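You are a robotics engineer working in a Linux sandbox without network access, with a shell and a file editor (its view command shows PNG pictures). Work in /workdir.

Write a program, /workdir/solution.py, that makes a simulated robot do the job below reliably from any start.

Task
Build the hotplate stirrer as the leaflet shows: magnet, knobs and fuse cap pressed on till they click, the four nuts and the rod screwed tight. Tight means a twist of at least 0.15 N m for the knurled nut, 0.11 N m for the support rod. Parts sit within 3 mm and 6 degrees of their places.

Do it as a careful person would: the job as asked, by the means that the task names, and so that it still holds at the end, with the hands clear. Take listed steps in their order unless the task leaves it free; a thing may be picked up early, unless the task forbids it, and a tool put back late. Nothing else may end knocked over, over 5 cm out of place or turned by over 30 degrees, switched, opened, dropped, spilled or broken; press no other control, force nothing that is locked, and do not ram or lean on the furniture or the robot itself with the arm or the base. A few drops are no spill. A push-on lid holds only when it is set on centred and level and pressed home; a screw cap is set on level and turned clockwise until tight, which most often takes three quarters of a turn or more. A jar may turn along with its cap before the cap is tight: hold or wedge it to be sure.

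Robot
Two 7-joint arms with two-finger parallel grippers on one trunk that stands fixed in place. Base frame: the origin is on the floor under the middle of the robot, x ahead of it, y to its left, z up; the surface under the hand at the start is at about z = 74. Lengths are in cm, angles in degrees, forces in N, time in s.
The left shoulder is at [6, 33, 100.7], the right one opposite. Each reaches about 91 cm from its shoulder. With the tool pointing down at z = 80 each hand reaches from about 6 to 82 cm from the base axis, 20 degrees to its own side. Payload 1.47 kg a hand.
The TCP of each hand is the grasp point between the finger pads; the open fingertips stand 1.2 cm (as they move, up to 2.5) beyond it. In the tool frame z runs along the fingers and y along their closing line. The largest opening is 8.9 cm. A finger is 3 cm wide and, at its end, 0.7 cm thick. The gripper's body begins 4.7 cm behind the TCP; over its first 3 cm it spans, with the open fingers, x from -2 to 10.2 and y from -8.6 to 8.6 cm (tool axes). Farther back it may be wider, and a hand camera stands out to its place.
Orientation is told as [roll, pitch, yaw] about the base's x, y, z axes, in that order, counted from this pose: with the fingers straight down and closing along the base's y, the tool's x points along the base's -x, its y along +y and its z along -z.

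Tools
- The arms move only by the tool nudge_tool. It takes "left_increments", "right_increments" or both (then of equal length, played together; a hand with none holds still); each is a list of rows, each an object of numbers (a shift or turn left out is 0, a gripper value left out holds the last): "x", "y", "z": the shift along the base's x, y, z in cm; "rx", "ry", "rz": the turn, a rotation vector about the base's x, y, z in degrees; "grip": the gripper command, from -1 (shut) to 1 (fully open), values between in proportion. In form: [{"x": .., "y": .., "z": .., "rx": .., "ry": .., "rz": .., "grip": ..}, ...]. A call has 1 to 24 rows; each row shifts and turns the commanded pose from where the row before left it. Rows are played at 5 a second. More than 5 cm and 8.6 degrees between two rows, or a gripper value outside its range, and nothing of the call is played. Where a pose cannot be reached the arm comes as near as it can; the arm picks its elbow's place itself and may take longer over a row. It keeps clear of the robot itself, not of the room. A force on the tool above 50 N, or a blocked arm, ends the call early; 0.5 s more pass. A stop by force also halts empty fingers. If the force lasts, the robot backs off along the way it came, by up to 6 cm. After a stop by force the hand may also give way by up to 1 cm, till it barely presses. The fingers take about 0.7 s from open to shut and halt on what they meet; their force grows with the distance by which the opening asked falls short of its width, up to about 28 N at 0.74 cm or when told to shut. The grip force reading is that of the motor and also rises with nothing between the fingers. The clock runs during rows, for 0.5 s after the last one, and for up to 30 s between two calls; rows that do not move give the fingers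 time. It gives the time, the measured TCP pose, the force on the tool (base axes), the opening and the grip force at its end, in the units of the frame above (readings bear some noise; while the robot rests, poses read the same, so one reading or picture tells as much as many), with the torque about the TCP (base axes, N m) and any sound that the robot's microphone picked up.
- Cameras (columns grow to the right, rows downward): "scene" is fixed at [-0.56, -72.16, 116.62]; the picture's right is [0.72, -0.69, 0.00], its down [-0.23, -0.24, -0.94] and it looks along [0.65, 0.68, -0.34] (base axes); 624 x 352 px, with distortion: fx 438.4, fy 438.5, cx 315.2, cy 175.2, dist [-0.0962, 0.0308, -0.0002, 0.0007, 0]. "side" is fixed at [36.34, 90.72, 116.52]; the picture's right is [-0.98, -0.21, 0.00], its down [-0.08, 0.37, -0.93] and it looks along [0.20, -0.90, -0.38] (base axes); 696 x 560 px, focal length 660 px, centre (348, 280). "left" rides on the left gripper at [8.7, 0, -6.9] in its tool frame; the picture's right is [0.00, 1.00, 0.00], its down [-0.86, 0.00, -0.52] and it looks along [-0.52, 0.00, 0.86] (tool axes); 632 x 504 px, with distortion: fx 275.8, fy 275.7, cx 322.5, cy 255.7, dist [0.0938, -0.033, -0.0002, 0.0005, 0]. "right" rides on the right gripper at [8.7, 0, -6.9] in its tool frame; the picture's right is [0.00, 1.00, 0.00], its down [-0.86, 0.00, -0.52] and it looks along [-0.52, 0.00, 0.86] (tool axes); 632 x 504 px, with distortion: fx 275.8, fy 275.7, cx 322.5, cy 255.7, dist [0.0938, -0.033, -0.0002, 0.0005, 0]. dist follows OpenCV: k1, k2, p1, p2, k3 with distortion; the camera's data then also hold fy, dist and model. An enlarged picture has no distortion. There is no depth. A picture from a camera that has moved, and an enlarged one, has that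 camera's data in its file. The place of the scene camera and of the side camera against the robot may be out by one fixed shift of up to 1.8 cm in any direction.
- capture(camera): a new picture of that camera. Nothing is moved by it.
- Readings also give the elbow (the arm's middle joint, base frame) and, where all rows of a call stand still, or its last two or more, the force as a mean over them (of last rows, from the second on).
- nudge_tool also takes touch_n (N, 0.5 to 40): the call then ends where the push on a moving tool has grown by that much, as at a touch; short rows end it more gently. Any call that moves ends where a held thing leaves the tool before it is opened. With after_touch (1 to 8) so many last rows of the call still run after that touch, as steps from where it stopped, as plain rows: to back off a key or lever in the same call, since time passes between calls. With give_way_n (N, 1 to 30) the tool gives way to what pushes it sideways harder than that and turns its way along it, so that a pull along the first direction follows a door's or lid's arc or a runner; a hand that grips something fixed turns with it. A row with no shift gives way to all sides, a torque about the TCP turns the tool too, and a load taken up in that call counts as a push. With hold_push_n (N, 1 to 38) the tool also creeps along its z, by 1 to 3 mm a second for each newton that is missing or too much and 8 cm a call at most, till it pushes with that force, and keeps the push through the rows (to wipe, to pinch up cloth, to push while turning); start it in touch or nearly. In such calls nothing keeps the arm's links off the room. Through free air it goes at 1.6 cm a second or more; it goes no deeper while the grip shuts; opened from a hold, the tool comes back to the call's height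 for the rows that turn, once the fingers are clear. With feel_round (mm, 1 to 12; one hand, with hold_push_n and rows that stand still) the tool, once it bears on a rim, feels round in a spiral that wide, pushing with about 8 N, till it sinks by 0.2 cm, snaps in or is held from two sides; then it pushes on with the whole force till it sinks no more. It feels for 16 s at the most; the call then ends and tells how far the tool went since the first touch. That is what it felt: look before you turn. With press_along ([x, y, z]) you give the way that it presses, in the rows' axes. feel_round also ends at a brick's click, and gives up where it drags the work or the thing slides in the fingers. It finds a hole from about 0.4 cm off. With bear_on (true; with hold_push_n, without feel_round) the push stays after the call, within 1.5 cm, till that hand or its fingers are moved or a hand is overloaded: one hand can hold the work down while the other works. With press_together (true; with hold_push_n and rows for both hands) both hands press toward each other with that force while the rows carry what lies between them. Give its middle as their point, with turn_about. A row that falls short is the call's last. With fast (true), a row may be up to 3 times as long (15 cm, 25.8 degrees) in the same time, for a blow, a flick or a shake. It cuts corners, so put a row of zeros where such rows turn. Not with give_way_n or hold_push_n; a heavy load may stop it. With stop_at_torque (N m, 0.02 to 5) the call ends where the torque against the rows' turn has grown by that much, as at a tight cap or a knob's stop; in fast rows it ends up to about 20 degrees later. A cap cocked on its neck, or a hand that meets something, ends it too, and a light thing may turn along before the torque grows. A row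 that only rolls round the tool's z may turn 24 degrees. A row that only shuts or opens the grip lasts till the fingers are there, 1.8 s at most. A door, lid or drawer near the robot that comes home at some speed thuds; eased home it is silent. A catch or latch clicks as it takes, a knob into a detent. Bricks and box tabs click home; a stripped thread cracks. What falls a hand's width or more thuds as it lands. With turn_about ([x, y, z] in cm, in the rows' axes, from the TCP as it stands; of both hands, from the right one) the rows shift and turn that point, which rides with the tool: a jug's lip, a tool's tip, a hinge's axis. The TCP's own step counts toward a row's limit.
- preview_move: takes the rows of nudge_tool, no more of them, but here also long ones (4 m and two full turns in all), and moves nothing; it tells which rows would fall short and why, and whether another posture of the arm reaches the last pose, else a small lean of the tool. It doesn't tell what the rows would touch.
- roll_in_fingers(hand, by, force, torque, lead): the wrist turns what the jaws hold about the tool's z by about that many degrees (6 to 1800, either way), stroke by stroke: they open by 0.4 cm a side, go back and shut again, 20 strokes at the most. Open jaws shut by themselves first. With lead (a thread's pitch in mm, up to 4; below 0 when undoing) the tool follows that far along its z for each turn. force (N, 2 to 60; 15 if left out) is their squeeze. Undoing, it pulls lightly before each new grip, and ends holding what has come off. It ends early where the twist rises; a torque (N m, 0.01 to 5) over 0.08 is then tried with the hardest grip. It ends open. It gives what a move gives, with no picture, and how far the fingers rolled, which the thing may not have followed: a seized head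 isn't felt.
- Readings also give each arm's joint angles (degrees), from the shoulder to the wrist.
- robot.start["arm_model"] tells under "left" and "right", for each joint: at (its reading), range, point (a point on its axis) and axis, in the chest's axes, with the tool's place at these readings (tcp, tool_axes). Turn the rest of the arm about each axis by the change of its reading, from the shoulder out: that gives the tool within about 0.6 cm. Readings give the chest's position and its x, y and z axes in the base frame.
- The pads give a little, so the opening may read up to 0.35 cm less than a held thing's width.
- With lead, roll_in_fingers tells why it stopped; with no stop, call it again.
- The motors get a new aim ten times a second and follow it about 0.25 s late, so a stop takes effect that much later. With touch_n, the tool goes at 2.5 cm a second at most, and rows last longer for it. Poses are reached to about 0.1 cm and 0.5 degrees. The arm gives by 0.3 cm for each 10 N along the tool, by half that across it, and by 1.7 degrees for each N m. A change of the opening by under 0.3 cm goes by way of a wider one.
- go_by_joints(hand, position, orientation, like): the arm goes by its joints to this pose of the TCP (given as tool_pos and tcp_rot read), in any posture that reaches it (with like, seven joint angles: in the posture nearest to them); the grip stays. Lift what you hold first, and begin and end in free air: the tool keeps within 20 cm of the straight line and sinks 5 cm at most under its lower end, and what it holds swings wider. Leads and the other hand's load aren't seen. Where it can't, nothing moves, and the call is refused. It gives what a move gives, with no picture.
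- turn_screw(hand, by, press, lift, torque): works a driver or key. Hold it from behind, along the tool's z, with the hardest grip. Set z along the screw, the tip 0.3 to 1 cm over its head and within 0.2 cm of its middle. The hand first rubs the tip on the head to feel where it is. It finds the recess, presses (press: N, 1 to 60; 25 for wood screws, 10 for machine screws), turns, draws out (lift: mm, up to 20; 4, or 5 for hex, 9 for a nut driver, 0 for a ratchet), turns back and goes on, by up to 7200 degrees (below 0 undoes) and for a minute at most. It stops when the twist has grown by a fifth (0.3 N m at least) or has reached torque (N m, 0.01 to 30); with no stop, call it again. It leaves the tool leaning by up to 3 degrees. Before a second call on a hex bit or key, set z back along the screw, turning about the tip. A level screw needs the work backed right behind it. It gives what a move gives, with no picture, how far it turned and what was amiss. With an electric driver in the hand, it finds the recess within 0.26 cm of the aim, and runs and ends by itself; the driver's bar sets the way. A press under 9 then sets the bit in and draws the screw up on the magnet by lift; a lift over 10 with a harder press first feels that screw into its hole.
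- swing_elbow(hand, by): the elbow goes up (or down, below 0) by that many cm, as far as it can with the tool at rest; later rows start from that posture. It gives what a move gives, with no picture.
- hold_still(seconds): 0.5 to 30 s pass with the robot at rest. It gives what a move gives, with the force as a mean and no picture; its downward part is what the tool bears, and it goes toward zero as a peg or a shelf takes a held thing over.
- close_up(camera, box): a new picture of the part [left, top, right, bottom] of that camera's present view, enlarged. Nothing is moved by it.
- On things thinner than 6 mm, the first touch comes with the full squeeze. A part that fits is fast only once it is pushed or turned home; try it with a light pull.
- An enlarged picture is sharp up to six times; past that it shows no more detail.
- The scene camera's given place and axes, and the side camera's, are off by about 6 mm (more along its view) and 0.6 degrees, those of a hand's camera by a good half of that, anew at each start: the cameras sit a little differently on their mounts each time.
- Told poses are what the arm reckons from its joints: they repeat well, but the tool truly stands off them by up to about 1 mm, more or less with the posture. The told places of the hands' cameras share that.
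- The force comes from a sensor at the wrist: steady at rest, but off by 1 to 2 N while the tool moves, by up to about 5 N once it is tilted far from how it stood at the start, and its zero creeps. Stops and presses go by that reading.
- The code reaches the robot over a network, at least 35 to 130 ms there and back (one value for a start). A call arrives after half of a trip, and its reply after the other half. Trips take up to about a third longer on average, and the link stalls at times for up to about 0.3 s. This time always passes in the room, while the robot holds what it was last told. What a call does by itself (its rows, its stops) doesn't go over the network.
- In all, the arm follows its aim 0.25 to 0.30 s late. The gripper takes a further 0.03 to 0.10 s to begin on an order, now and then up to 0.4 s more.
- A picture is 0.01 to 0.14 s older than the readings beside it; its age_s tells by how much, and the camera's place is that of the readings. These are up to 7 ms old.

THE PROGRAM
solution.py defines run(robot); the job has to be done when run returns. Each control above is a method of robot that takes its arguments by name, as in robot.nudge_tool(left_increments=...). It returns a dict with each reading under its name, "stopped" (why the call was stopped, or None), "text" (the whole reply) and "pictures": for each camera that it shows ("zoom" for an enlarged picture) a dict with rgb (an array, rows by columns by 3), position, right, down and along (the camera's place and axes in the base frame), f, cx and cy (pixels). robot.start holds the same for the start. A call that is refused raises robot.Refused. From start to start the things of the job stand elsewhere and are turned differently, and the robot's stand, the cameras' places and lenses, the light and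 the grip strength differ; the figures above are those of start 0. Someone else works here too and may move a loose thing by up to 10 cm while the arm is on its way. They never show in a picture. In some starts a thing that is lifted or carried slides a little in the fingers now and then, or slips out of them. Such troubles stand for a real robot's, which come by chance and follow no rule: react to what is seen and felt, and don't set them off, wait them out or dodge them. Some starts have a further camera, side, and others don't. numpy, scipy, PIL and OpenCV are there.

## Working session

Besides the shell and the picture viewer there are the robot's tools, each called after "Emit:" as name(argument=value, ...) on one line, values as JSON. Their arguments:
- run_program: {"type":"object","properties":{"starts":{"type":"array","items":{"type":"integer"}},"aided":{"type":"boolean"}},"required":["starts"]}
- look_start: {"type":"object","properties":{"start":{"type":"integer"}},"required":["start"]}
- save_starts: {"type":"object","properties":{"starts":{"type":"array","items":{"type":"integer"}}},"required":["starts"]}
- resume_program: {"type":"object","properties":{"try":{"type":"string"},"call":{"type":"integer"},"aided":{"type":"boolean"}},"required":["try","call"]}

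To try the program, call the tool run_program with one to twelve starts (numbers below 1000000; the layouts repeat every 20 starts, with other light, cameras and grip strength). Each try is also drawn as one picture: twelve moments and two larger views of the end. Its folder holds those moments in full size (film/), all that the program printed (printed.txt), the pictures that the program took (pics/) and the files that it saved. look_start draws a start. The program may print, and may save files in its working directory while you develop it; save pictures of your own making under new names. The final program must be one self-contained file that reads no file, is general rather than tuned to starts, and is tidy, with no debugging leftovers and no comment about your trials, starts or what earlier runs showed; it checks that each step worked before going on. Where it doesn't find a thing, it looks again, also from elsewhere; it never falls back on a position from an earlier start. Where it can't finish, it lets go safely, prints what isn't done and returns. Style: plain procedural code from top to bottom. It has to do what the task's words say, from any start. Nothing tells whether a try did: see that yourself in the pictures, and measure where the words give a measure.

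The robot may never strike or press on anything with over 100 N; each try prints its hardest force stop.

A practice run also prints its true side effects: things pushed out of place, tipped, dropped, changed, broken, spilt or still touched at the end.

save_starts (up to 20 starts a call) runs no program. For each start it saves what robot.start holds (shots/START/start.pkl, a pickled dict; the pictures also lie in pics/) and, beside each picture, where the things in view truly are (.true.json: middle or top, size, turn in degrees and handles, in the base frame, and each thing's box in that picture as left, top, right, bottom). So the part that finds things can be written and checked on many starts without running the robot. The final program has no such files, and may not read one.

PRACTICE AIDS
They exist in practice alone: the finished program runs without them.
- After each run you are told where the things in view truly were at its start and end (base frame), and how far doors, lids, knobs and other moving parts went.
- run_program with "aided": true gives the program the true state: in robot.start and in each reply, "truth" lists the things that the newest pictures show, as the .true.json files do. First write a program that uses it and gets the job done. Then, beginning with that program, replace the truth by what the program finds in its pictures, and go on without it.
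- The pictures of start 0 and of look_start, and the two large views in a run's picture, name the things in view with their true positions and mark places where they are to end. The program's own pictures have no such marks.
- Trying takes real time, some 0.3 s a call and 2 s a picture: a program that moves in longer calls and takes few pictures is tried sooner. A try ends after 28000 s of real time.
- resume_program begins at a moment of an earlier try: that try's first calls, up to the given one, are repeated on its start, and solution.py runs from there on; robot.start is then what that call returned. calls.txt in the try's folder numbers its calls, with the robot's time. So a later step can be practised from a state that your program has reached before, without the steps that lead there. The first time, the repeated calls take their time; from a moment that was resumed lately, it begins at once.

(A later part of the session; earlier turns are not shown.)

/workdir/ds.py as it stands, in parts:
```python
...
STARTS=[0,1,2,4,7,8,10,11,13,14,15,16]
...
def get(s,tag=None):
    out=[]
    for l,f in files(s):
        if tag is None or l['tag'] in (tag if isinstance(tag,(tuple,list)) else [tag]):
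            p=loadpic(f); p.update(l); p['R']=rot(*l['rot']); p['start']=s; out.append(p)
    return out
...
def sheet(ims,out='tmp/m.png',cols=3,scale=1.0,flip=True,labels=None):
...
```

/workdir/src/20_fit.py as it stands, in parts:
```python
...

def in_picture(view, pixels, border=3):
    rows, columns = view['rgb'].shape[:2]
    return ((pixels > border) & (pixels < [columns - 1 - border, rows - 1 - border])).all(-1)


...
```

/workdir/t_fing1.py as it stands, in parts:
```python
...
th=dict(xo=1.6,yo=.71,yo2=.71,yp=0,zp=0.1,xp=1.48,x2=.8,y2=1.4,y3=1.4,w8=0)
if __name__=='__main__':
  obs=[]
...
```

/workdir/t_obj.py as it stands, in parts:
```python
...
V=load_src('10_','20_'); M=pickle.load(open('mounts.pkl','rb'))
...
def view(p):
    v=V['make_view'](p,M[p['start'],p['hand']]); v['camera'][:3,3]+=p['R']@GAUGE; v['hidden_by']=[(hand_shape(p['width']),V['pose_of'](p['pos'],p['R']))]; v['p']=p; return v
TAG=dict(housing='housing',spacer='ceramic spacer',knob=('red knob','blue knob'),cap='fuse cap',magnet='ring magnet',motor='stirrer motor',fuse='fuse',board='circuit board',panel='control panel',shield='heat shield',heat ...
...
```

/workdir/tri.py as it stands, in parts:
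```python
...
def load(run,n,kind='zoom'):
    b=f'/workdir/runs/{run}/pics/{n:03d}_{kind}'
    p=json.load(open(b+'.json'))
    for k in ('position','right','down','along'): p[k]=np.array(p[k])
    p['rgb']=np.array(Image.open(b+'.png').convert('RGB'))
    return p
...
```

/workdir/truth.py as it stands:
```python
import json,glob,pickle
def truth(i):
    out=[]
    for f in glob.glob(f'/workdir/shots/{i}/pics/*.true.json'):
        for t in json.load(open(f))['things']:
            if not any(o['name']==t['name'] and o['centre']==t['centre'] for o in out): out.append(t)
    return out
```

```bash
cd /workdir; python -c "
from truth import *
import numpy as np
for s in range(20):
    T=truth(s)
    print('--',s)
    print('; '.join('%s %.0f,%.0f,%.1f y%.0f t%.0f'%(t['name'][:9],*t['centre'],t['yaw'],t['tilt']) for t in T if not any(k in t['name'] for k in ('lead','leaflet','table','tray'))))
" 2>&1 | head -60; python - <<'E'
import json,glob
f=sorted(glob.glob('/workdir/shots/0/pics/*.true.json'))
print(f)
d=json.load(open(f[-1]))
print(json.dumps(d)[:2500])
E
```

```text
-- 0
hotplate  56,2,78.7 y-90 t0; stirrer m 70,-19,76.6 y-58 t0; circuit b 58,-34,77.3 y-92 t0; control p 69,-33,76.1 y-86 t0; fuse 50,26,76.2 y-93 t0; heat shie 46,39,76.7 y-93 t0; ceramic s 38,8,75.0 y150 t0; ceramic s 52,-42,75.6 y55 t0; ceramic s 44,-24,75.6 y11 t0; ceramic s 43,-19,75.6 y102 t0; heater pl 63,38,76.9 y-93 t0; white top 62,21,77.4 y-93 t0; ring magn 59,-20,75.1 y150 t0; red knob 37,-6,74.9 y82 t0; blue knob 40,-29,75.5 y4 t0; fuse cap 50,30,75.6 y34 t0
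-- 1
hotplate  63,8,78.7 y-94 t0; stirrer m 74,-7,76.6 y146 t0; circuit b 45,-14,76.5 y-1 t0; control p 70,-30,76.1 y-90 t0; fuse 56,31,76.2 y-89 t0; heat shie 52,44,76.7 y-89 t0; ceramic s 54,-30,75.6 y-46 t0; ceramic s 77,-19,74.7 y91 t90; ceramic s 55,-10,75.6 y73 t0; ceramic s 71,-15,75.6 y130 t0; heater pl 69,44,76.9 y-89 t0; white top 69,27,77.4 y-89 t0; ring magn 88,-31,74.5 y95 t0; red knob 45,-22,75.5 y91 t0; blue knob 45,5,74.9 y-22 t0; fuse cap 42,31,75.0 y69 t0
-- 2
hotplate  58,2,78.7 y-92 t0; stirrer m 78,-15,76.4 y97 t12; circuit b 62,-34,77.3 y-90 t0; control p 72,-34,76.1 y-90 t0; fuse 54,27,76.2 y-88 t0; heat shie 49,40,76.7 y-88 t0; ceramic s 44,-15,75.6 y-52 t0; ceramic s 53,-39,75.6 y89 t0; ceramic s 44,-24,75.6 y-96 t0; ceramic s 58,-14,75.6 y95 t0; heater pl 66,41,76.9 y-88 t0; white top 67,24,77.4 y-88 t0; ring magn 74,-22,75.1 y100 t0; red knob 42,-34,75.3 y96 t15; blue knob 84,-31,74.9 y-170 t0; fuse cap 89,28,75.0 y63 t0
-- 3
hotplate  51,13,78.7 y-89 t0; stirrer m 73,-16,76.1 y-104 t0; circuit b 48,-17,77.3 y-17 t0; control p 66,-26,75.8 y-175 t8; fuse 47,37,76.2 y-89 t0; heat shie 42,50,76.7 y-89 t0; ceramic s 50,-1,75.6 y-64 t0; ceramic s 65,-7,75.6 y-69 t0; ceramic s 32,-29,74.7 y-88 t90; ceramic s 31,-3,75.0 y-16 t0; heater pl 59,51,76.9 y-89 t0; white top 60,34,77.4 y-89 t0; ring magn 40,-10,75.1 y-9 t0; red knob 44,-3,75.5 y66 t0; blue knob 59,-2,75.5 y59 t0; fuse cap 37,28,75.6 y105 t0
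-- 4
hotplate  46,-3,78.7 y-90 t0; stirrer m 56,-20,76.6 y-90 t0; circuit b 45,-48,76.7 y-140 t7; control p 65,-37,75.5 y38 t6; fuse 42,20,76.2 y-89 t0; heat shie 38,33,76.7 y-89 t0; ceramic s 33,-38,75.6 y-123 t0; ceramic s 49,-39,75.6 y78 t0; ceramic s 29,-33,75.6 y-139 t0; ceramic s 63,-18,74.7 y-86 t90; heater pl 55,34,76.9 y-89 t0; white top 55,16,77.4 y-89 t0; ring magn 59,-26,75.1 y-108 t0; red knob 46,-16,75.5 y-46 t0; blue knob 28,-23,75.4 y76 t23; fuse cap 27,-6,75.0 y114 t0
-- 5
hotplate  57,2,78.7 y-84 t0; stirrer m 56,-14,76.6 y68 t0; circuit b 53,-43,76.4 y-13 t7; control p 72,-32,75.5 y79 t10; fuse 53,26,76.2 y-89 t0; heat shie 48,39,76.7 y-89 t0; ceramic s 36,-8,75.0 y152 t0; ceramic s 40,-14,75.6 y-68 t0; ceramic s 71,-16,75.6 y60 t0; ceramic s 58,-27,75.6 y176 t0; heater pl 65,40,76.9 y-89 t0; white top 65,23,77.4 y-89 t0; ring magn 65,-21,75.1 y-13 t0; red knob 36,-27,74.9 y145 t0; blue knob 44,-30,75.5 y-114 t0; fuse cap 39,24,75.3 y76 t22
-- 6
hotplate  61,7,78.7 y-92 t0; stirrer m 67,-14,76.6 y-35 t0; circuit b 66,-31,77.3 y-114 t0; control p 81,-28,75.1 y119 t3; fuse 58,32,76.2 y-88 t0; heat shie 53,45,76.7 y-88 t0; ceramic s 78,7,75.0 y-30 t0; ceramic s 49,-8,75.6 y34 t0; ceramic s 54,-32,75.6 y145 t0; ceramic s 51,-24,75.6 y-178 t0; heater pl 70,45,76.9 y-88 t0; white top 70,28,77.4 y-88 t0; ring magn 57,-18,75.1 y-88 t0; red knob 41,-9,74.9 y111 t0; blue knob 66,-6,75.5 y-165 t0; fuse cap 42,38,75.0 y163 t0
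-- 7
hotplate  67,-7,78.7 y-89 t0; stirrer m 76,-24,76.6 y-90 t0; circuit b 67,-51,76.9 y93 t9; control p 83,-46,75.2 y68 t4; fuse 59,16,76.2 y-88 t0; heat shie 54,29,76.7 y-88 t0; ceramic s 52,-22,75.6 y19 t0; ceramic s 83,-32,74.7 y94 t90; ceramic s 78,-32,75.6 y72 t0; ceramic s 56,-19,75.0 y140 t0; heater pl 71,29,76.9 y-88 t0; white top 71,12,77.4 y-88 t0; ring magn 72,-31,75.1 y-7 t0; red knob 48,-44,75.3 y91 t20; blue knob 59,-50,75.5 y131 t0; fuse cap 50,-12,75.0 y-45 t0
-- 8
hotplate  58,3,78.7 y-84 t0; stirrer m 67,-17,76.6 y-76 t0; circuit b 67,-41,76.9 y-72 t8; control p 86,-32,75.0 y-102 t4; fuse 61,26,76.2 y-90 t0; heat shie 56,38,76.7 y-90 t0; ceramic s 75,8,75.0 y82 t0; ceramic s 78,-26,75.6 y136 t0; ceramic s 57,-24,75.6 y-70 t0; ceramic s 46,-18,75.0 y158 t0; heater pl 74,38,76.9 y-90 t0; white top 74,22,77.4 y-90 t0; ring magn 76,-17,75.1 y119 t0; red knob 83,-17,75.2 y78 t15; blue knob 49,-33,75.5 y147 t0; fuse cap 47,28,75.0 y-81 t89
-- 9
hotplate  56,3,78.7 y-87 t0; stirrer m 77,-26,76.1 y32 t0; circuit b 52,-37,77.0 y-173 t4; control p 67,-34,76.1 y-90 t0; fuse 52,26,76.2 y-85 t0; heat shie 46,38,76.7 y-85 t0; ceramic s 66,-12,75.6 y163 t0; ceramic s 54,-19,75.6 y-18 t0; ceramic s 40,-13,75.6 y-101 t0; ceramic s 47,-28,75.6 y-15 t0; heater pl 63,40,76.9 y-85 t0; white top 65,23,77.4 y-85 t0; ring magn 72,-15,75.0 y-76 t12; red knob 39,5,74.9 y-165 t0; blue knob 62,-16,75.5 y44 t0; fuse cap 46,21,75.6 y149 t0
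-- 10
hotplate  55,-8,78.7 y-89 t0; stirrer m 42,-24,76.6 y170 t0; circuit b 62,-45,77.3 y-46 t0; control p 76,-41,75.0 y79 t4; fuse 52,14,76.2 y-90 t0; heat shie 47,28,76.7 y-90 t0; ceramic s 53,-28,75.6 y-118 t0; ceramic s 37,-1,75.0 y31 t0; ceramic s 51,-22,75.6 y133 t0; ceramic s 73,-30,74.7 y85 t90; heater pl 64,27,76.9 y-90 t0; white top 64,10,77.4 y-90 t0; ring magn 64,-23,75.1 y140 t0; red knob 36,-7,74.9 y176 t0; blue knob 36,-49,74.9 y-40 t0; fuse cap 47,38,75.0 y112 t0
-- 11
hotplate  53,8,78.7 y-87 t0; stirrer m 38,-10,76.6 y10 t0; circuit b 47,-38,76.5 y-170 t0; control p 63,-26,76.1 y-77 t0; fuse 46,30,76.2 y-90 t0; heat shie 42,44,76.7 y-90 t0; ceramic s 38,-34,75.6 y-21 t0; ceramic s 34,-15,75.6 y38 t0; ceramic s 59,-15,75.6 y49 t0; ceramic s 32,-25,74.7 y93 t90; heater pl 58,44,76.9 y-90 t0; white top 58,26,77.4 y-90 t0; ring magn 76,-30,74.5 y-127 t0; red knob 31,-10,74.9 y86 t0; blue knob 36,-0,74.9 y-45 t0; fuse cap 73,42,75.0 y-99 t0
-- 12
hotplate  46,-2,78.7 y-89 t0; stirrer m 56,-16,76.6 y-172 t0; circuit b 46,-42,77.3 y81 t0; control p 60,-34,75.7 y-43 t9; fuse 41,20,76.2 y-90 t0; heat shie 36,34,76.7 y-90 t0; ceramic s 43,-26,75.6 y141 t0; ceramic s 32,-30,75.6 y-121 t0; ceramic s 31,-25,75.6 y-130 t0; ceramic s 30,-21,75.6 y76 t0; heater pl 54,34,76.9 y-90 t0; white top 54,16,77.4 y-90 t0; ring magn 61,-46,75.1 y-21 t0; red knob 63,-8,74.9 y107 t0; blue knob 62,-21,75.3 y12 t15; fuse cap 63,21,75.0 y161 t0
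-- 13
hotplate  62,-2,78.7 y94 t0; stirrer m 81,3,76.1 y174 t0; circuit b 67,-38,77.3 y-90 t0; control p 77,-38,76.1 y-90 t0; fuse 61,21,76.2 y-86 t0; heat shie 55,34,76.7 y-86 t0; ceramic s 54,-41,75.6 y140 t0; ceramic s 92,-35,75.0 y93 t0; ceramic s 61,-14,75.0 y-130 t0; ceramic s 80,-22,75.6 y44 t0; heater pl 72,35,76.9 y-86 t0; white top 74,18,77.4 y-86 t0; ring magn 60,-22,75.1 y121 t0; red knob 74,-19,75.5 y38 t0; blue knob 51,-36,75.5 y169 t0; fuse cap 64,14,75.6 y-123 t0
-- 14
hotplate  54,-3,78.7 y-90 t0; stirrer m 56,-15,76.6 y-172 t0; circuit b 57,-38,77.3 y-90 t0; control p 66,-42,76.1 y98 t8; fuse 51,20,76.2 y-90 t0; heat shie 46,34,76.7 y-90 t0; ceramic s 66,-25,75.6 y178 t0; ceramic s 73,1,75.0 y35 t0; ceramic s 50,-15,75.6 y-70 t0; ceramic s 44,-47,75.6 y1 t0; heater pl 64,34,76.9 y-90 t0; white top 64,16,77.4 y-90 t0; ring magn 40,-39,75.1 y54 t0; red knob 48,-26,75.5 y-156 t0; blue knob 65,-14,75.4 y-97 t22; fuse cap 36,11,75.0 y-42 t0
-- 15
hotplate  62,3,78.7 y-92 t0; stirrer m 63,-12,76.6 y-59 t0; circuit b 42,-22,76.3 y92 t8; control p 80,-38,75.4 y-9 t6; fuse 56,26,76.2 y-89 t0; heat shie 51,39,76.7 y-89 t0; ceramic s 44,2,75.0 y-90 t0; ceramic s 74,-22,75.6 y131 t0; ceramic s 42,-10,74.7 y-82 t90; ceramic s 51,-40,75.6 y-171 t0; heater pl 68,39,76.9 y-89 t0; white top 68,22,77.4 y-89 t0; ring magn 42,-4,74.5 y147 t0; red knob 55,-9,75.3 y-13 t18; blue knob 42,-38,75.2 y130 t14; fuse cap 40,6,75.0 y-12 t0
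-- 16
hotplate  60,4,78.7 y-88 t0; stirrer m 77,-13,76.5 y31 t15; circuit b 56,-43,76.5 y152 t6; control p 72,-34,76.1 y-90 t0; fuse 56,26,76.2 y-90 t0; heat shie 52,38,76.7 y-90 t0; ceramic s 42,-34,75.0 y38 t0; ceramic s 42,-14,75.0 y62 t0; ceramic s 44,-29,75.6 y-56 t0; ceramic s 80,-27,75.0 y57 t0; heater pl 68,38,76.9 y-90 t0; white top 68,22,77.4 y-90 t0; ring magn 51,-20,75.1 y-170 t0; red knob 67,-15,75.5 y-45 t0; blue knob 91,-24,74.9 y-31 t0; fuse cap 41,25,75.0 y93 t0
-- 17
hotplate  58,-7,78.7 y-93 t0; stirrer m 46,-27,76.6 y-68 t0; circuit b 52,-43,77.3 y-171 t0; control p 72,-44,75.6 y-67 t9; fuse 51,17,76.2 y-91 t0; heat shie 46,30,76.7 y-91 t0; ceramic s 36,-2,75.0 y62 t0; ceramic s 36,-31,75.0 y-171 t0; ceramic s 53,-34,75.6 y125 t0; ceramic s 48,-19,75.0 y108 t0; heater pl 64,29,76.9 y-91 t0; white top 63,12,77.4 y-91 t0; ring magn 66,-32,75.1 y-90 t0; red knob 54,-20,75.5 y-72 t0; blue knob 47,-53,75.3 y108 t18; fuse cap 35,-12,75.0 y-119 t0
-- 18
hotplate  61,2,78.7 y-85 t0; stirrer m 66,-16,76.6 y107 t0; circuit b 47,-41,76.5 y-7 t0; control p 65,-35,75.9 y-94 t8; fuse 54,25,76.2 y-91 t0; heat shie 50,38,76.7 y-91 t0; ceramic s 43,-9,75.0 y-157 t0; ceramic s 56,-36,75.6 y153 t0; ceramic s 74,-41,75.6 y-36 t0; ceramic s 42,-15,75.0 y-78 t0; heater pl 67,38,76.9 y-91 t0; white top 66,21,77.4 y-91 t0; ring magn 75,-26,75.1 y-155 t0; red knob 41,-33,74.9 y-58 t0; blue knob 47,-31,75.5 y-58 t0; fuse cap 43,27,75.6 y101 t0
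-- 19
hotplate  59,2,78.7 y-95 t0; stirrer m 44,-26,76.6 y-83 t0; circuit b 56,-28,76.9 y30 t10; control p 72,-34,76.1 y-90 t0; fuse 57,26,76.2 y-92 t0; heat shie 53,39,76.7 y-92 t0; ceramic s 43,6,75.0 y39 t0; ceramic s 79,-16,75.0 y54 t0; ceramic s 79,-43,75.0 y85 t0; ceramic s 79,-20,75.0 y89 t0; heater pl 70,38,76.9 y-92 t0; white top 70,21,77.4 y-92 t0; ring magn 56,-39,75.1 y-97 t0; red knob 84,-32,74.9 y-43 t0; blue knob 43,-16,75.4 y45 t22; fuse cap 41,20,75.0 y89 t0
['/workdir/shots/0/pics/000_left.true.json', '/workdir/shots/0/pics/000_right.true.json', '/workdir/shots/0/pics/000_scene.true.json', '/workdir/shots/0/pics/000_side.true.json']
{"time_s": 0.0, "things": [{"name": "hotplate housing", "centre": [55.9, 2.0, 78.7], "size": [15.6, 25.7, 9.4], "yaw": -90.0, "tilt": 0, "foot_top_z": [74.0, 83.3], "box": [248, 235, 436, 333]}, {"name": "stirrer motor", "centre": [70.4, -19.1, 76.6], "size": [4.4, 4.4, 4.1], "yaw": -58.0, "tilt": 0, "foot_top_z": [74.6, 78.7], "box": [281, 229, 306, 250]}, {"name": "circuit board", "centre": [58.5, -34.5, 77.3], "size": [13.0, 5.6, 3.8], "yaw": -92.0, "tilt": 0, "foot_top_z": [75.4, 79.2], "box": [351, 202, 383, 237]}, {"name": "control panel", "centre": [68.8, -33.1, 76.1], "size": [15.2, 7.6, 1.4], "yaw": -86.0, "tilt": 0, "foot_top_z": [75.4, 76.8], "box": [296, 212, 344, 237]}, {"name": "fuse", "centre": [50.0, 26.1, 76.2], "size": [0.6, 0.6, 3.2], "yaw": -93.0, "tilt": 0, "foot_top_z": [74.6, 77.8], "box": [350, 365, 356, 383]}, {"name": "heat shield", "centre": [46.2, 39.3, 76.7], "size": [13.2, 13.2, 1.0], "yaw": -93.0, "tilt": 0, "foot_top_z": [76.2, 77.2], "box": [276, 397, 440, 508]}, {"name": "ceramic spacer", "centre": [38.1, 8.0, 75.0], "size": [1.6, 1.6, 2.0], "yaw": 150.0, "tilt": 0, "foot_top_z": [74.0, 76.0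], "box": [456, 320, 469, 338]}, {"name": "ceramic spacer", "centre": [51.7, -41.8, 75.6], "size": [1.6, 1.6, 2.0], "yaw": 55.0, "tilt": 0, "foot_top_z": [74.6, 76.6], "box": [405, 211, 413, 222]}, {"name": "ceramic spacer", "centre": [44.2, -24.5, 75.6], "size": [1.6, 1.6, 2.0], "yaw": 11.0, "tilt": 0, "foot_top_z": [74.6, 76.6], "box": [434, 239, 443, 252]}, {"name": "ceramic spacer", "centre": [43.4, -19.2, 75.6], "size": [1.6, 1.6, 2.0], "yaw": 102.0, "tilt": 0, "foot_top_z": [74.6, 76.6], "box": [435, 249, 445, 263]}, {"name": "heater plate", "centre": [63.2, 38.4, 76.9], "size": [12.6, 12.6, 1.5], "yaw": -93.0, "tilt": 0, "foot_top_z": [76.2, 77.7], "box": [119, 383, 281, 471]}, {"name": "white top plate", "centre": [62.2, 21.4, 77.4], "size": [13.6, 13.6, 2.4], "yaw": -93.0, "tilt": 0, "foot_top_z": [76.2, 78.6], "box": [192, 305, 331, 382]}, {"name": "ring magnet", "centre": [59.1, -19.9, 75.1], "size": [4.8, 4.8, 1.0], "yaw": 150.0, "tilt": 0, "foot_top_z": [74.6, 75.6], "box": [341, 244, 368, 255]}, {"name": "red knob", "centre": [36.9, -6.4, 74.9], "size": [3.0, 3.0, 1.8], "yaw": 82.0, "tilt": 0, "foot_top_z": [74.0, 75.8], "box": [465, 282, 485, 299]}, {"name": "blue knob", "centre": [40.2, -29.3, 75.5], "size": [3.0, 3.0, 1.8], "yaw": 4.0, "tilt": 0, "foot_top_z": [74.6, 76.4], "box": [453, 233, 469, 247]}, {"name": "fuse c
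```

View /workdir/start0/pics/000_side.png

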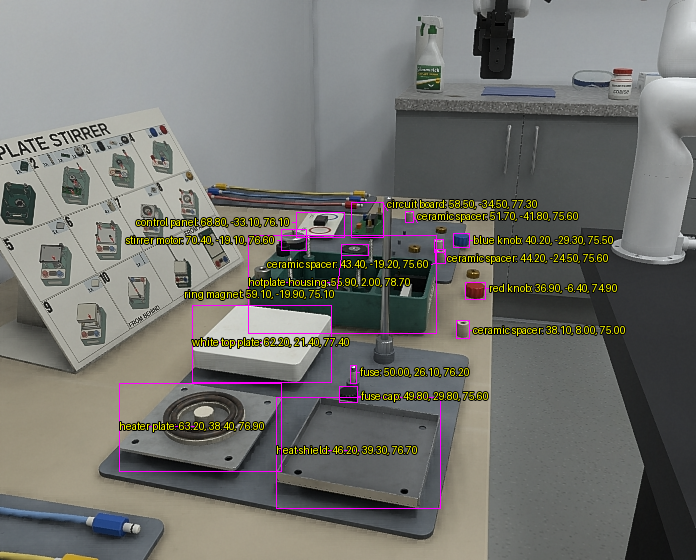

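```bash
cd /workdir; python -c "
from ds import *
P=get(7,('over1','over2'))
for p in P: print(p['tag'],p['hand'],p['pos'],p['rot'],p['f'],p['rgb'].shape)
sheet([p['rgb'] for p in P],cols=2,flip=False)
"
```

```text
over1 left [40.09, 21.91, 103.96] [0.0, 0.0, 0.1] 290.2 (504, 632, 3)
over1 right [40.01, -25.1, 103.98] [0.0, 0.1, 0.0] 290.2 (504, 632, 3)
over2 left [59.83, 22.07, 104.11] [0.0, -0.1, 0.1] 290.2 (504, 632, 3)
over2 right [59.98, -24.89, 104.11] [0.0, 0.0, 0.0] 290.2 (504, 632, 3)
```

View /workdir/tmp/m.png

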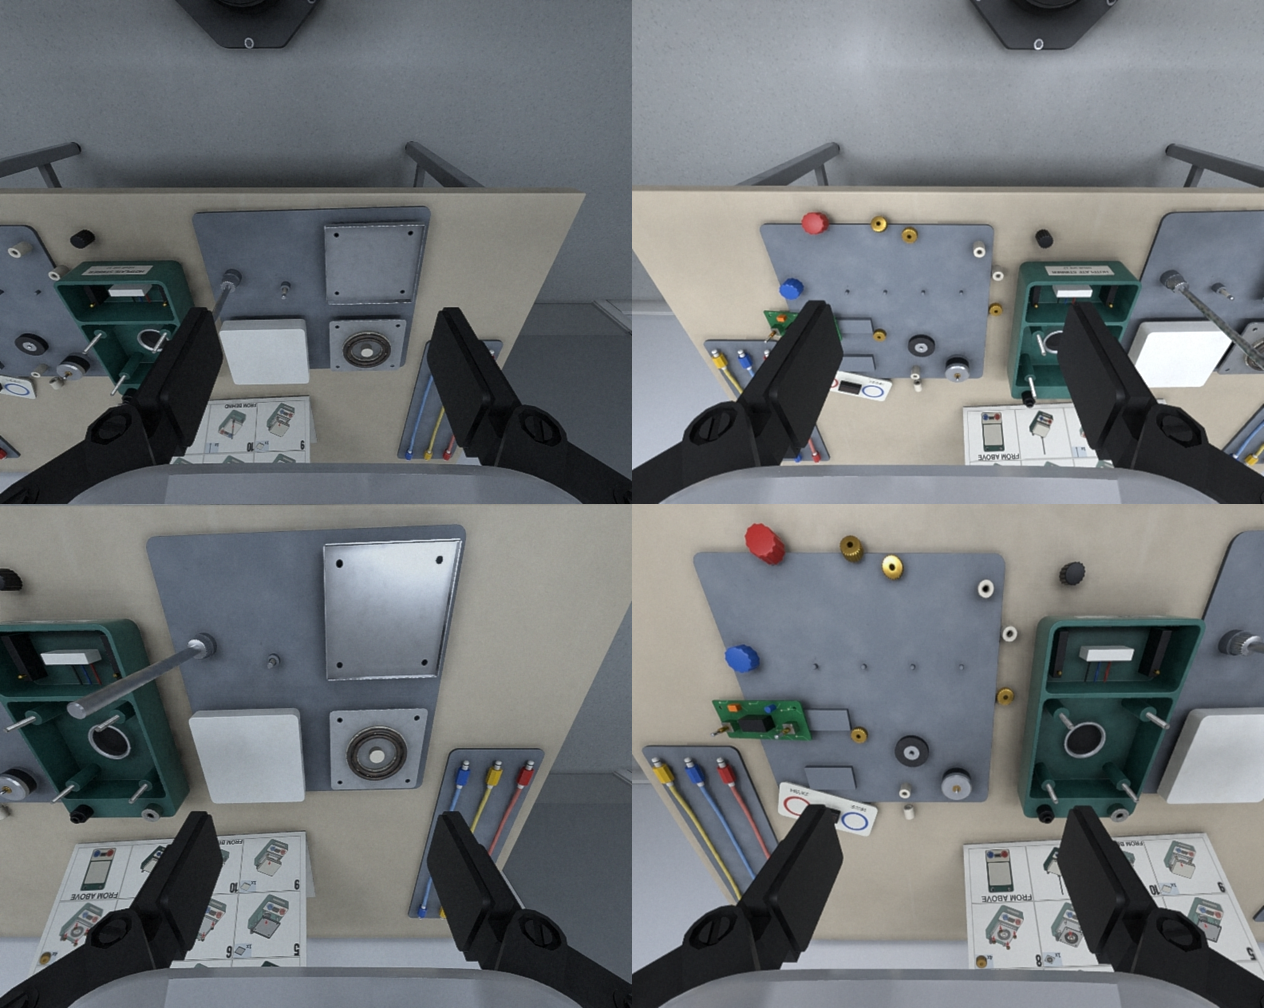

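```bash
cd /workdir; python -c "
from ds import *
ims=[];L=[]
for s in STARTS:
    p=[p for p in get(s,'over2') if p['hand']=='right'][0]; ims.append(p['rgb']); L.append(s)
sheet(ims,cols=3,scale=.85,flip=False,labels=L)
from truth import truth as tr
print(set(t['name'] for s in range(20) for t in tr(s)))
"; grep -v "^ *$" runs/008_start7/printed.txt | tail -3 | cut -c1-300; ls runs/008_start7
```

```text
{'heater plate', 'blue knob', 'fuse cap', 'circuit board', 'ring magnet', 'stirrer motor', 'red knob', 'ceramic spacer', 'heat shield', 'hotplate housing', 'white top plate', 'fuse', 'control panel'}
 [ 63.2 -18.7  74.9]
 [ 69.1 -38.4  74.9]]
time 117.29255175590515 86.5
calls.txt
film
film.png
log.pkl
pics
printed.txt
solution.py
truth.pkl
```

View /workdir/tmp/m.png

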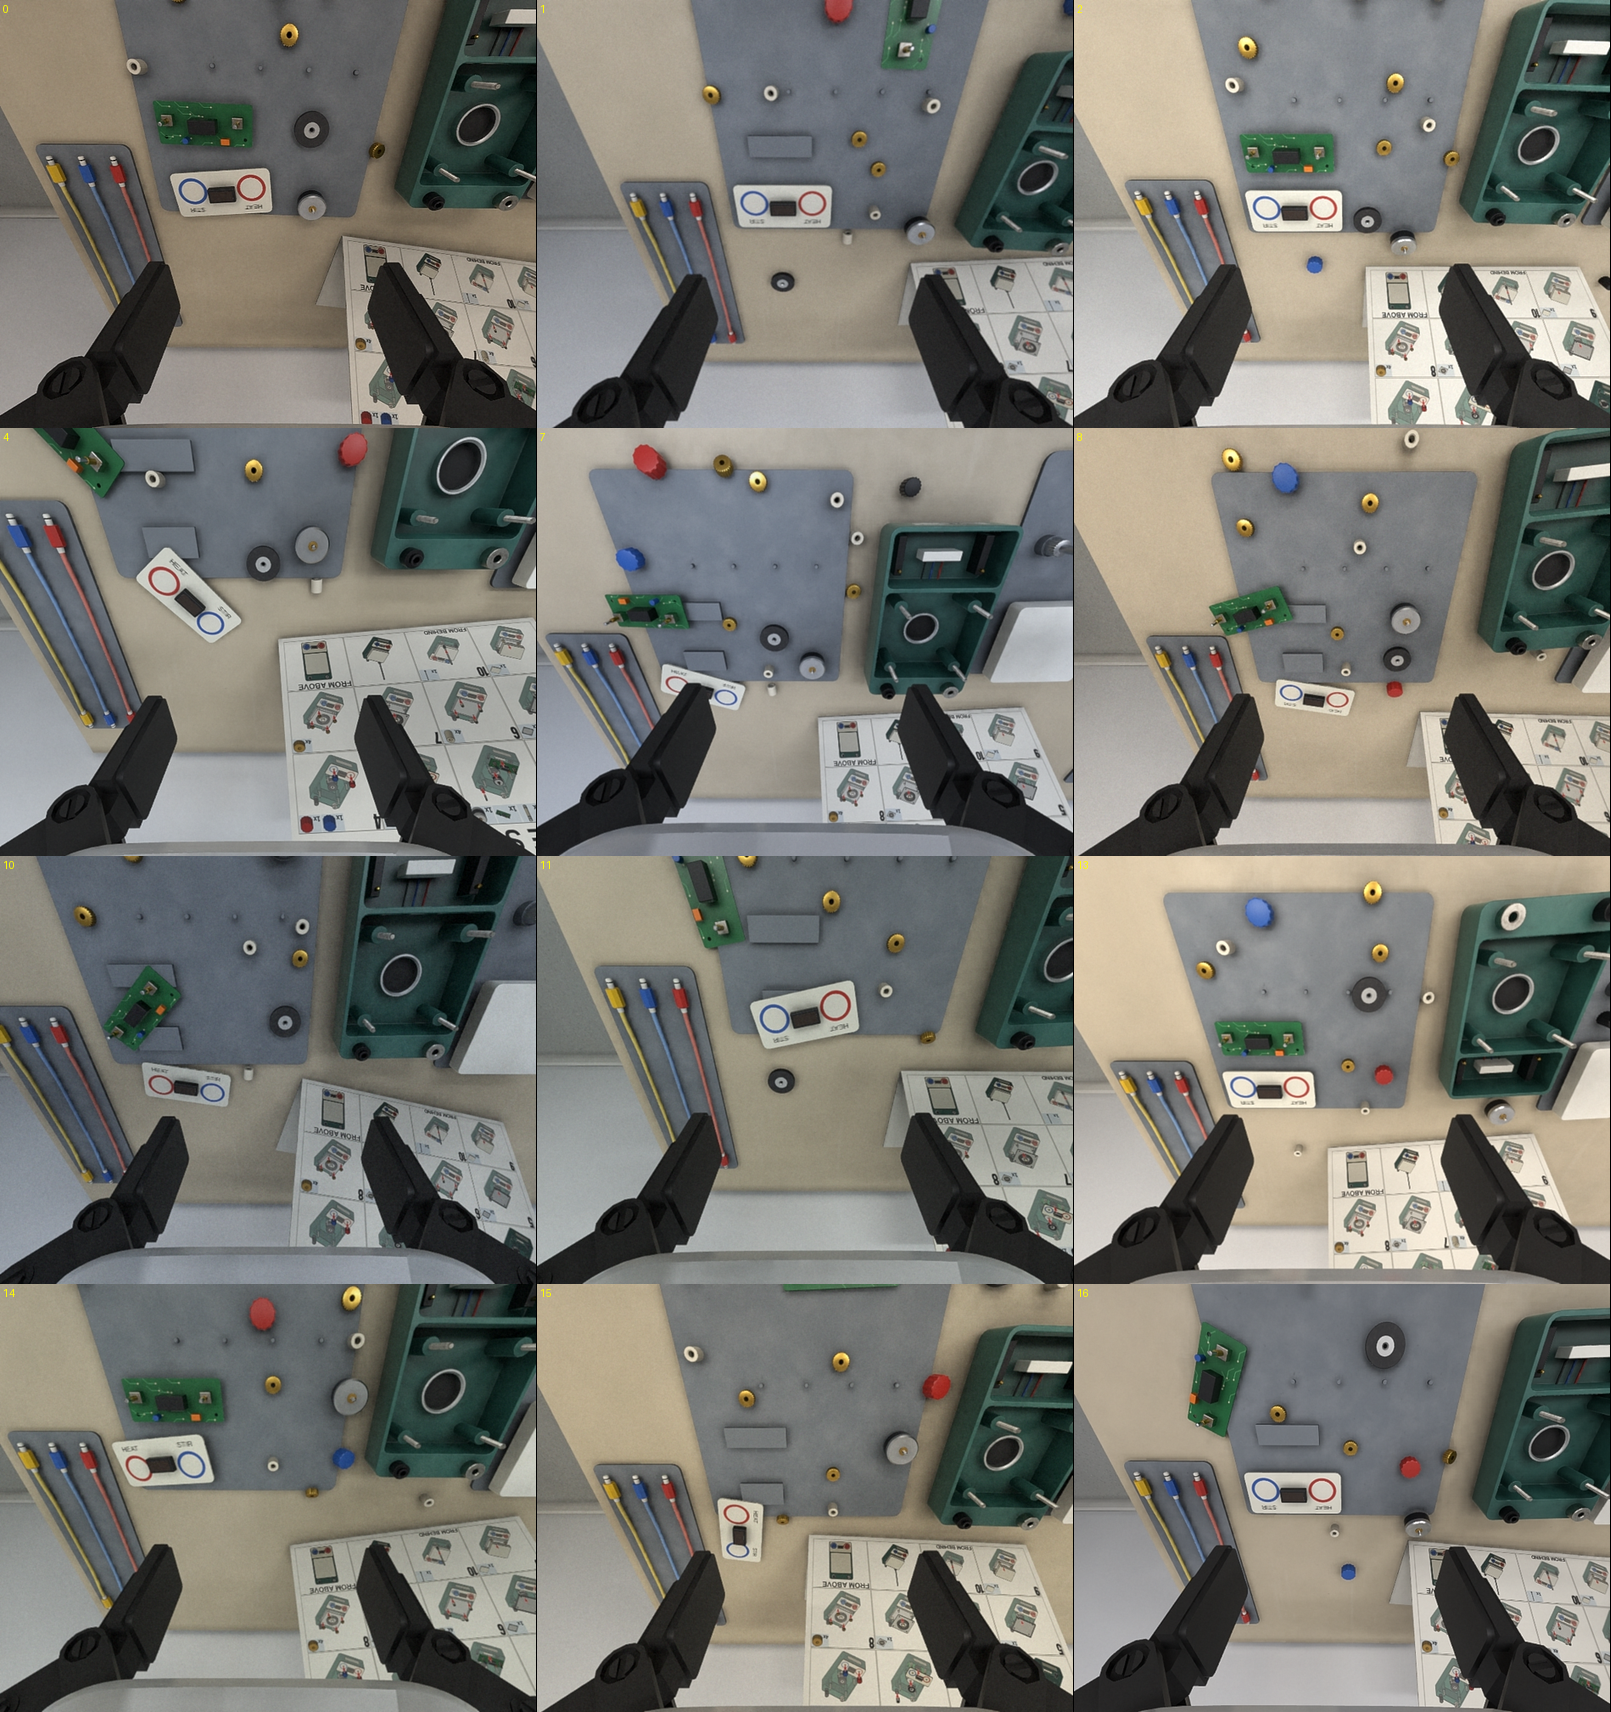

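```bash
cd /workdir; cat > t_map.py <<'E'
from t_obj import *
import cv2
def topdown(v,z,k=6,x0=20,x1=110,y0=-80,y1=80):
    X,Y=np.meshgrid(np.arange(x1,x0,-1/k),np.arange(y1,y0,-1/k),indexing='ij')
    P=np.dstack([X,Y,0*X+z]); px,_=V['project'](v,P); ok=V['in_picture'](v,px)&(V['local'](v['camera'],P)[...,2]>1)
    ok&=~V['behind'](*v['hidden_by'][0],P.reshape(-1,3),v['camera'][:3,3],.15).reshape(ok.shape)
    d=np.linalg.norm(P-v['camera'][:3,3],axis=2)
    return V['sample'](v['rgb'],px),np.where(ok,d,1e9)
if __name__=='__main__':
  ims=[]
  for s in (7,4):
    L=[topdown(view(p),74.6,8) for p in get(s,('over1','over2'))]
    i=np.argmin([d for _,d in L],0); im=np.take_along_axis(np.array([a for a,_ in L]),i[None,...,None],0)[0]
    im[np.min([d for _,d in L],0)>1e8]=0
    im=np.ascontiguousarray(im)
    for x in range(30,110,10): cv2.line(im,(0,(110-x)*8),(12,(110-x)*8),(255,255,0)); cv2.putText(im,str(x),(14,(110-x)*8),0,.4,(255,255,0))
    for y in range(-70,80,10): cv2.line(im,((80-y)*8,0),((80-y)*8,12),(255,255,0)); cv2.putText(im,str(y),((80-y)*8,24),0,.4,(255,255,0))
    ims.append(im)
  sheet(ims,cols=1,flip=False)
E
python t_map.py
```

```text
(no output)
```

View /workdir/tmp/m.png

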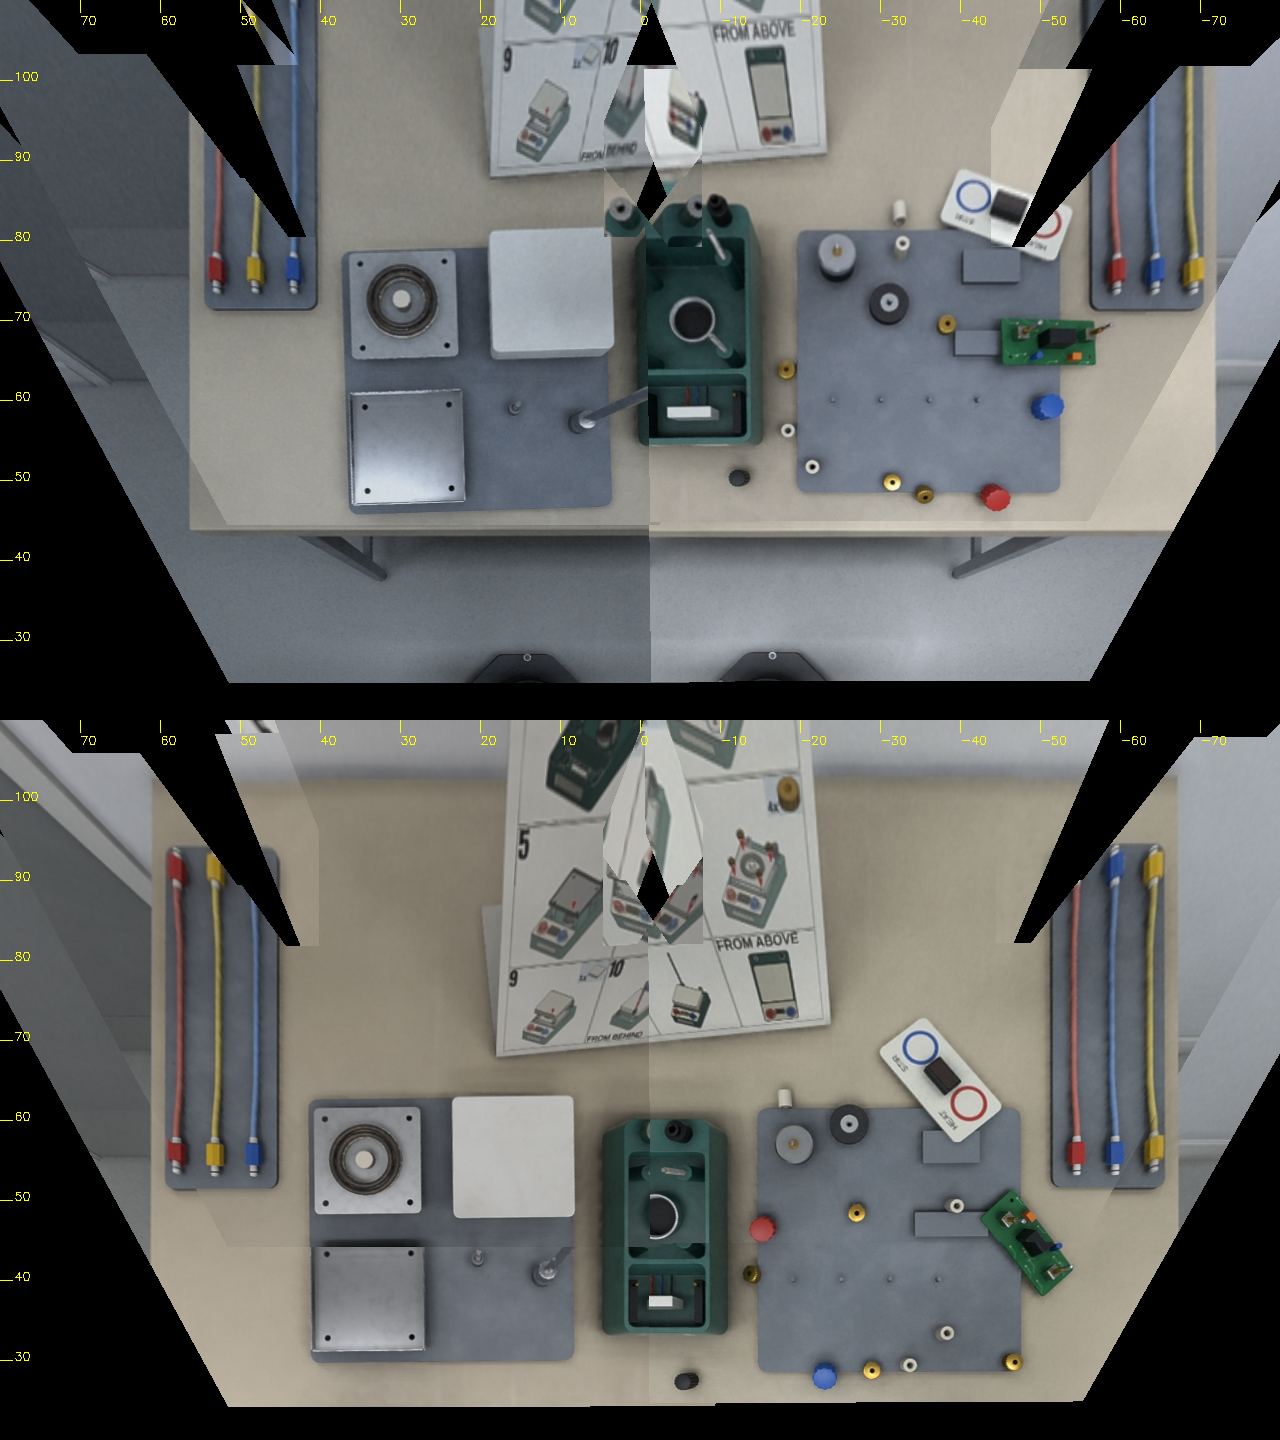

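```bash
cd /workdir; cat > t_col.py <<'E'
from t_map import *
def table(rgb):
    a=cv2.blur(rgb,(5,5)).reshape(-1,3).astype(float); w=(a[:,0]-a[:,2])/(a.sum(1)+1); ok=(a.min(1)>70)&(w<.16)
    t=np.median(a[ok&(w>np.percentile(w[ok],85))],0); m=np.median(a[ok&(w<np.percentile(w[ok],20))],0); return t,m
for s in STARTS:
  out=[]
  for p in get(s,('over1','over2')):
    t,m=table(p['rgb']); out.append('%s %.0f(%.2f %.2f) m%.2f(%.2f %.2f)'%(p['hand'][0],t[1],t[0]/t[1],t[2]/t[1],m[1]/t[1],m[0]/m[1]/(t[0]/t[1]),m[2]/m[1]/(t[2]/t[1])))
  print(s,' | '.join(sorted(out)))
for p in get(7)[4:]:
    t,m=table(p['rgb']); print(p['tag'],p['hand'][0],t,m,end='; ')
E
python t_col.py
```

```text
0 l 125(1.06 0.82) m0.74(0.89 1.23) | l 126(1.06 0.83) m0.69(0.90 1.21) | r 119(1.13 0.83) m0.78(0.88 1.21) | r 124(1.12 0.83) m0.75(0.89 1.22)
1 l 137(1.07 0.88) m0.73(0.88 1.21) | l 151(1.05 0.88) m0.68(0.89 1.20) | r 133(1.06 0.89) m0.72(0.89 1.22) | r 144(1.06 0.89) m0.76(0.89 1.22)
2 l 178(1.13 0.85) m0.78(0.89 1.20) | l 187(1.13 0.85) m0.72(0.90 1.18) | r 168(1.08 0.86) m0.81(0.90 1.20) | r 193(1.08 0.87) m0.74(0.90 1.20)
4 l 123(1.07 0.88) m0.73(0.89 1.20) | l 142(1.06 0.89) m0.70(0.89 1.21) | r 141(1.05 0.88) m0.77(0.88 1.22) | r 152(1.05 0.89) m0.74(0.87 1.21)
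7 l 128(1.01 0.95) m0.76(0.90 1.18) | l 136(1.01 0.95) m0.68(0.89 1.20) | r 157(1.04 0.93) m0.73(0.90 1.21) | r 183(1.04 0.93) m0.73(0.89 1.20)
8 l 171(1.05 0.88) m0.73(0.89 1.20) | l 184(1.05 0.89) m0.70(0.90 1.19) | r 154(1.10 0.84) m0.78(0.90 1.21) | r 186(1.10 0.85) m0.74(0.90 1.19)
10 l 133(1.00 0.92) m0.72(0.89 1.19) | l 146(0.99 0.92) m0.68(0.90 1.19) | r 122(1.03 0.91) m0.79(0.88 1.23) | r 126(1.02 0.90) m0.75(0.88 1.22)
11 l 123(0.98 0.89) m0.77(0.88 1.20) | l 128(0.98 0.89) m0.72(0.89 1.22) | r 135(1.04 0.86) m0.76(0.88 1.21) | r 136(1.04 0.86) m0.71(0.89 1.21)
13 l 152(1.06 0.86) m0.72(0.87 1.18) | l 161(1.06 0.86) m0.70(0.89 1.20) | r 167(1.10 0.85) m0.75(0.89 1.19) | r 174(1.10 0.84) m0.77(0.89 1.21)
14 l 137(1.04 0.84) m0.78(0.88 1.21) | l 154(1.04 0.85) m0.69(0.89 1.20) | r 131(1.05 0.84) m0.80(0.89 1.22) | r 155(1.05 0.85) m0.73(0.89 1.21)
15 l 140(1.14 0.80) m0.74(0.89 1.21) | l 145(1.13 0.80) m0.71(0.90 1.21) | r 146(1.09 0.82) m0.75(0.89 1.22) | r 146(1.10 0.82) m0.78(0.89 1.21)
16 l 145(1.01 0.90) m0.74(0.89 1.22) | l 163(1.01 0.91) m0.69(0.90 1.20) | r 140(1.08 0.86) m0.81(0.89 1.22) | r 174(1.07 0.87) m0.75(0.90 1.21)
over2 l [138. 136. 129.] [ 83.  92. 105.]; over2 r [163. 157. 146.] [107. 115. 129.]; heater plate l [133. 132. 123.] [ 81.  90. 102.]; heat shield l [126. 125. 118.] [ 86.  93. 103.]; fuse l [ 82.  91. 101.] [ 83.  93. 107.]; white top plate l [137. 136. 127.] [ 83.  93. 106.]; rodtop l [87. 86. 81.] [78. 87. 99.]; rod l [115. 114. 108.] [ 92. 103. 119.]; housing l [113. 112. 105.] [ 81.  90. 103.]; housing l [99. 98. 92.] [ 80.  90. 102.]; housing r [158. 153. 141.] [ 94. 119. 123.]; housing r [157. 151. 139.] [101. 119. 125.]; nut r [113. 109. 100.] [ 93. 101. 113.]; ceramic spacer r [130. 125. 114.] [ 93. 101. 113.]; ceramic spacer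 r [125. 120. 110.] [101. 110. 124.]; fuse cap r [120. 115. 105.] [149. 144. 135.]; nut r [151. 146. 135.] [104. 114. 128.]; nut r [141. 135. 125.] [102. 111. 125.]; red knob r [130. 122. 113.] [ 98. 107. 119.]; blue knob r [146. 140. 129.] [ 88.  96. 110.]; circuit board r [167. 161. 149.] [103. 112. 126.]; nut r [ 98. 105. 117.] [100. 109. 123.]; ring magnet r [ 95. 101. 112.] [ 92. 100. 112.]; ceramic spacer r [151. 145. 134.] [102. 111. 125.]; ceramic spacer r [130. 125. 115.] [ 90.  98. 109.]; stirrer motor r [152. 146. 136.] [ 86.  93. 104.]; control panel r [162. 153. 143.] [ 98. 107. 120.]; 
```

```bash
cd /workdir; python - <<'E'
from t_map import *
ims=[]
for s,z,box in ((7,74.6,(44,86,-56,-16)),(15,75.4,(38,80,-46,-6))):
    p=[p for p in get(s,'over2') if p['hand']=='right'][0]
    im,_=topdown(view(p),z,16,*box); im=np.ascontiguousarray((255*(im/255.)**.8).astype(np.uint8))
    for x in range(box[0],box[1],2): cv2.putText(im,'-%d'%x,(0,(box[1]-x)*16+4),0,.35,(255,255,0))
    for y in range(box[2],box[3],2): cv2.line(im,((box[3]-y)*16,0),((box[3]-y)*16,8),(255,255,0)); cv2.putText(im,str(-y),((box[3]-y)*16-7,20),0,.35,(255,255,0))
    ims.append(im)
sheet(ims,cols=2,flip=False)
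E
python - <<'E'
import pickle
s=pickle.load(open('/workdir/shots/0/start.pkl','rb'))
print([k for k in s]); print(s['arm_model']['left']['range']); print(s['text'][:200])
E
grep -h -i -A3 preview runs/*/printed.txt | head -20 | cut -c1-600; grep -l preview runs/*/solution.py
```

```text
['stopped', 'text', 'time_s', 'left_tool_pos', 'left_tcp_rot', 'left_ft_force', 'left_torque', 'left_width', 'left_finger_force', 'left_joint angles', 'left_elbow', 'right_tool_pos', 'right_tcp_rot', 'right_ft_force', 'right_torque', 'right_width', 'right_finger_force', 'right_joint angles', 'right_elbow', 'chest position', 'chest axes', 'pictures', 'arm_model']
[[-175.0, 175.0], [-116.0, 118.0], [-175.0, 175.0], [-3.0, 181.0], [-175.0, 175.0], [-95.0, 178.0], [-175.0, 175.0]]
time_s: 0.0
left_tool_pos: [36.47, 14.29, 110.62]
left_tcp_rot: [0.0, 0.1, 0.1]
left_ft_force: [0.0, 0.0, 0.0]
left_torque: [0.0, 0.0, 0.0]
left_width: 8.88
left_finger_force: 0.0
left_joint angles: [
runs/006_start0/solution.py
runs/006_start20/solution.py
runs/014_start40/solution.py
runs/015_start60/solution.py
```

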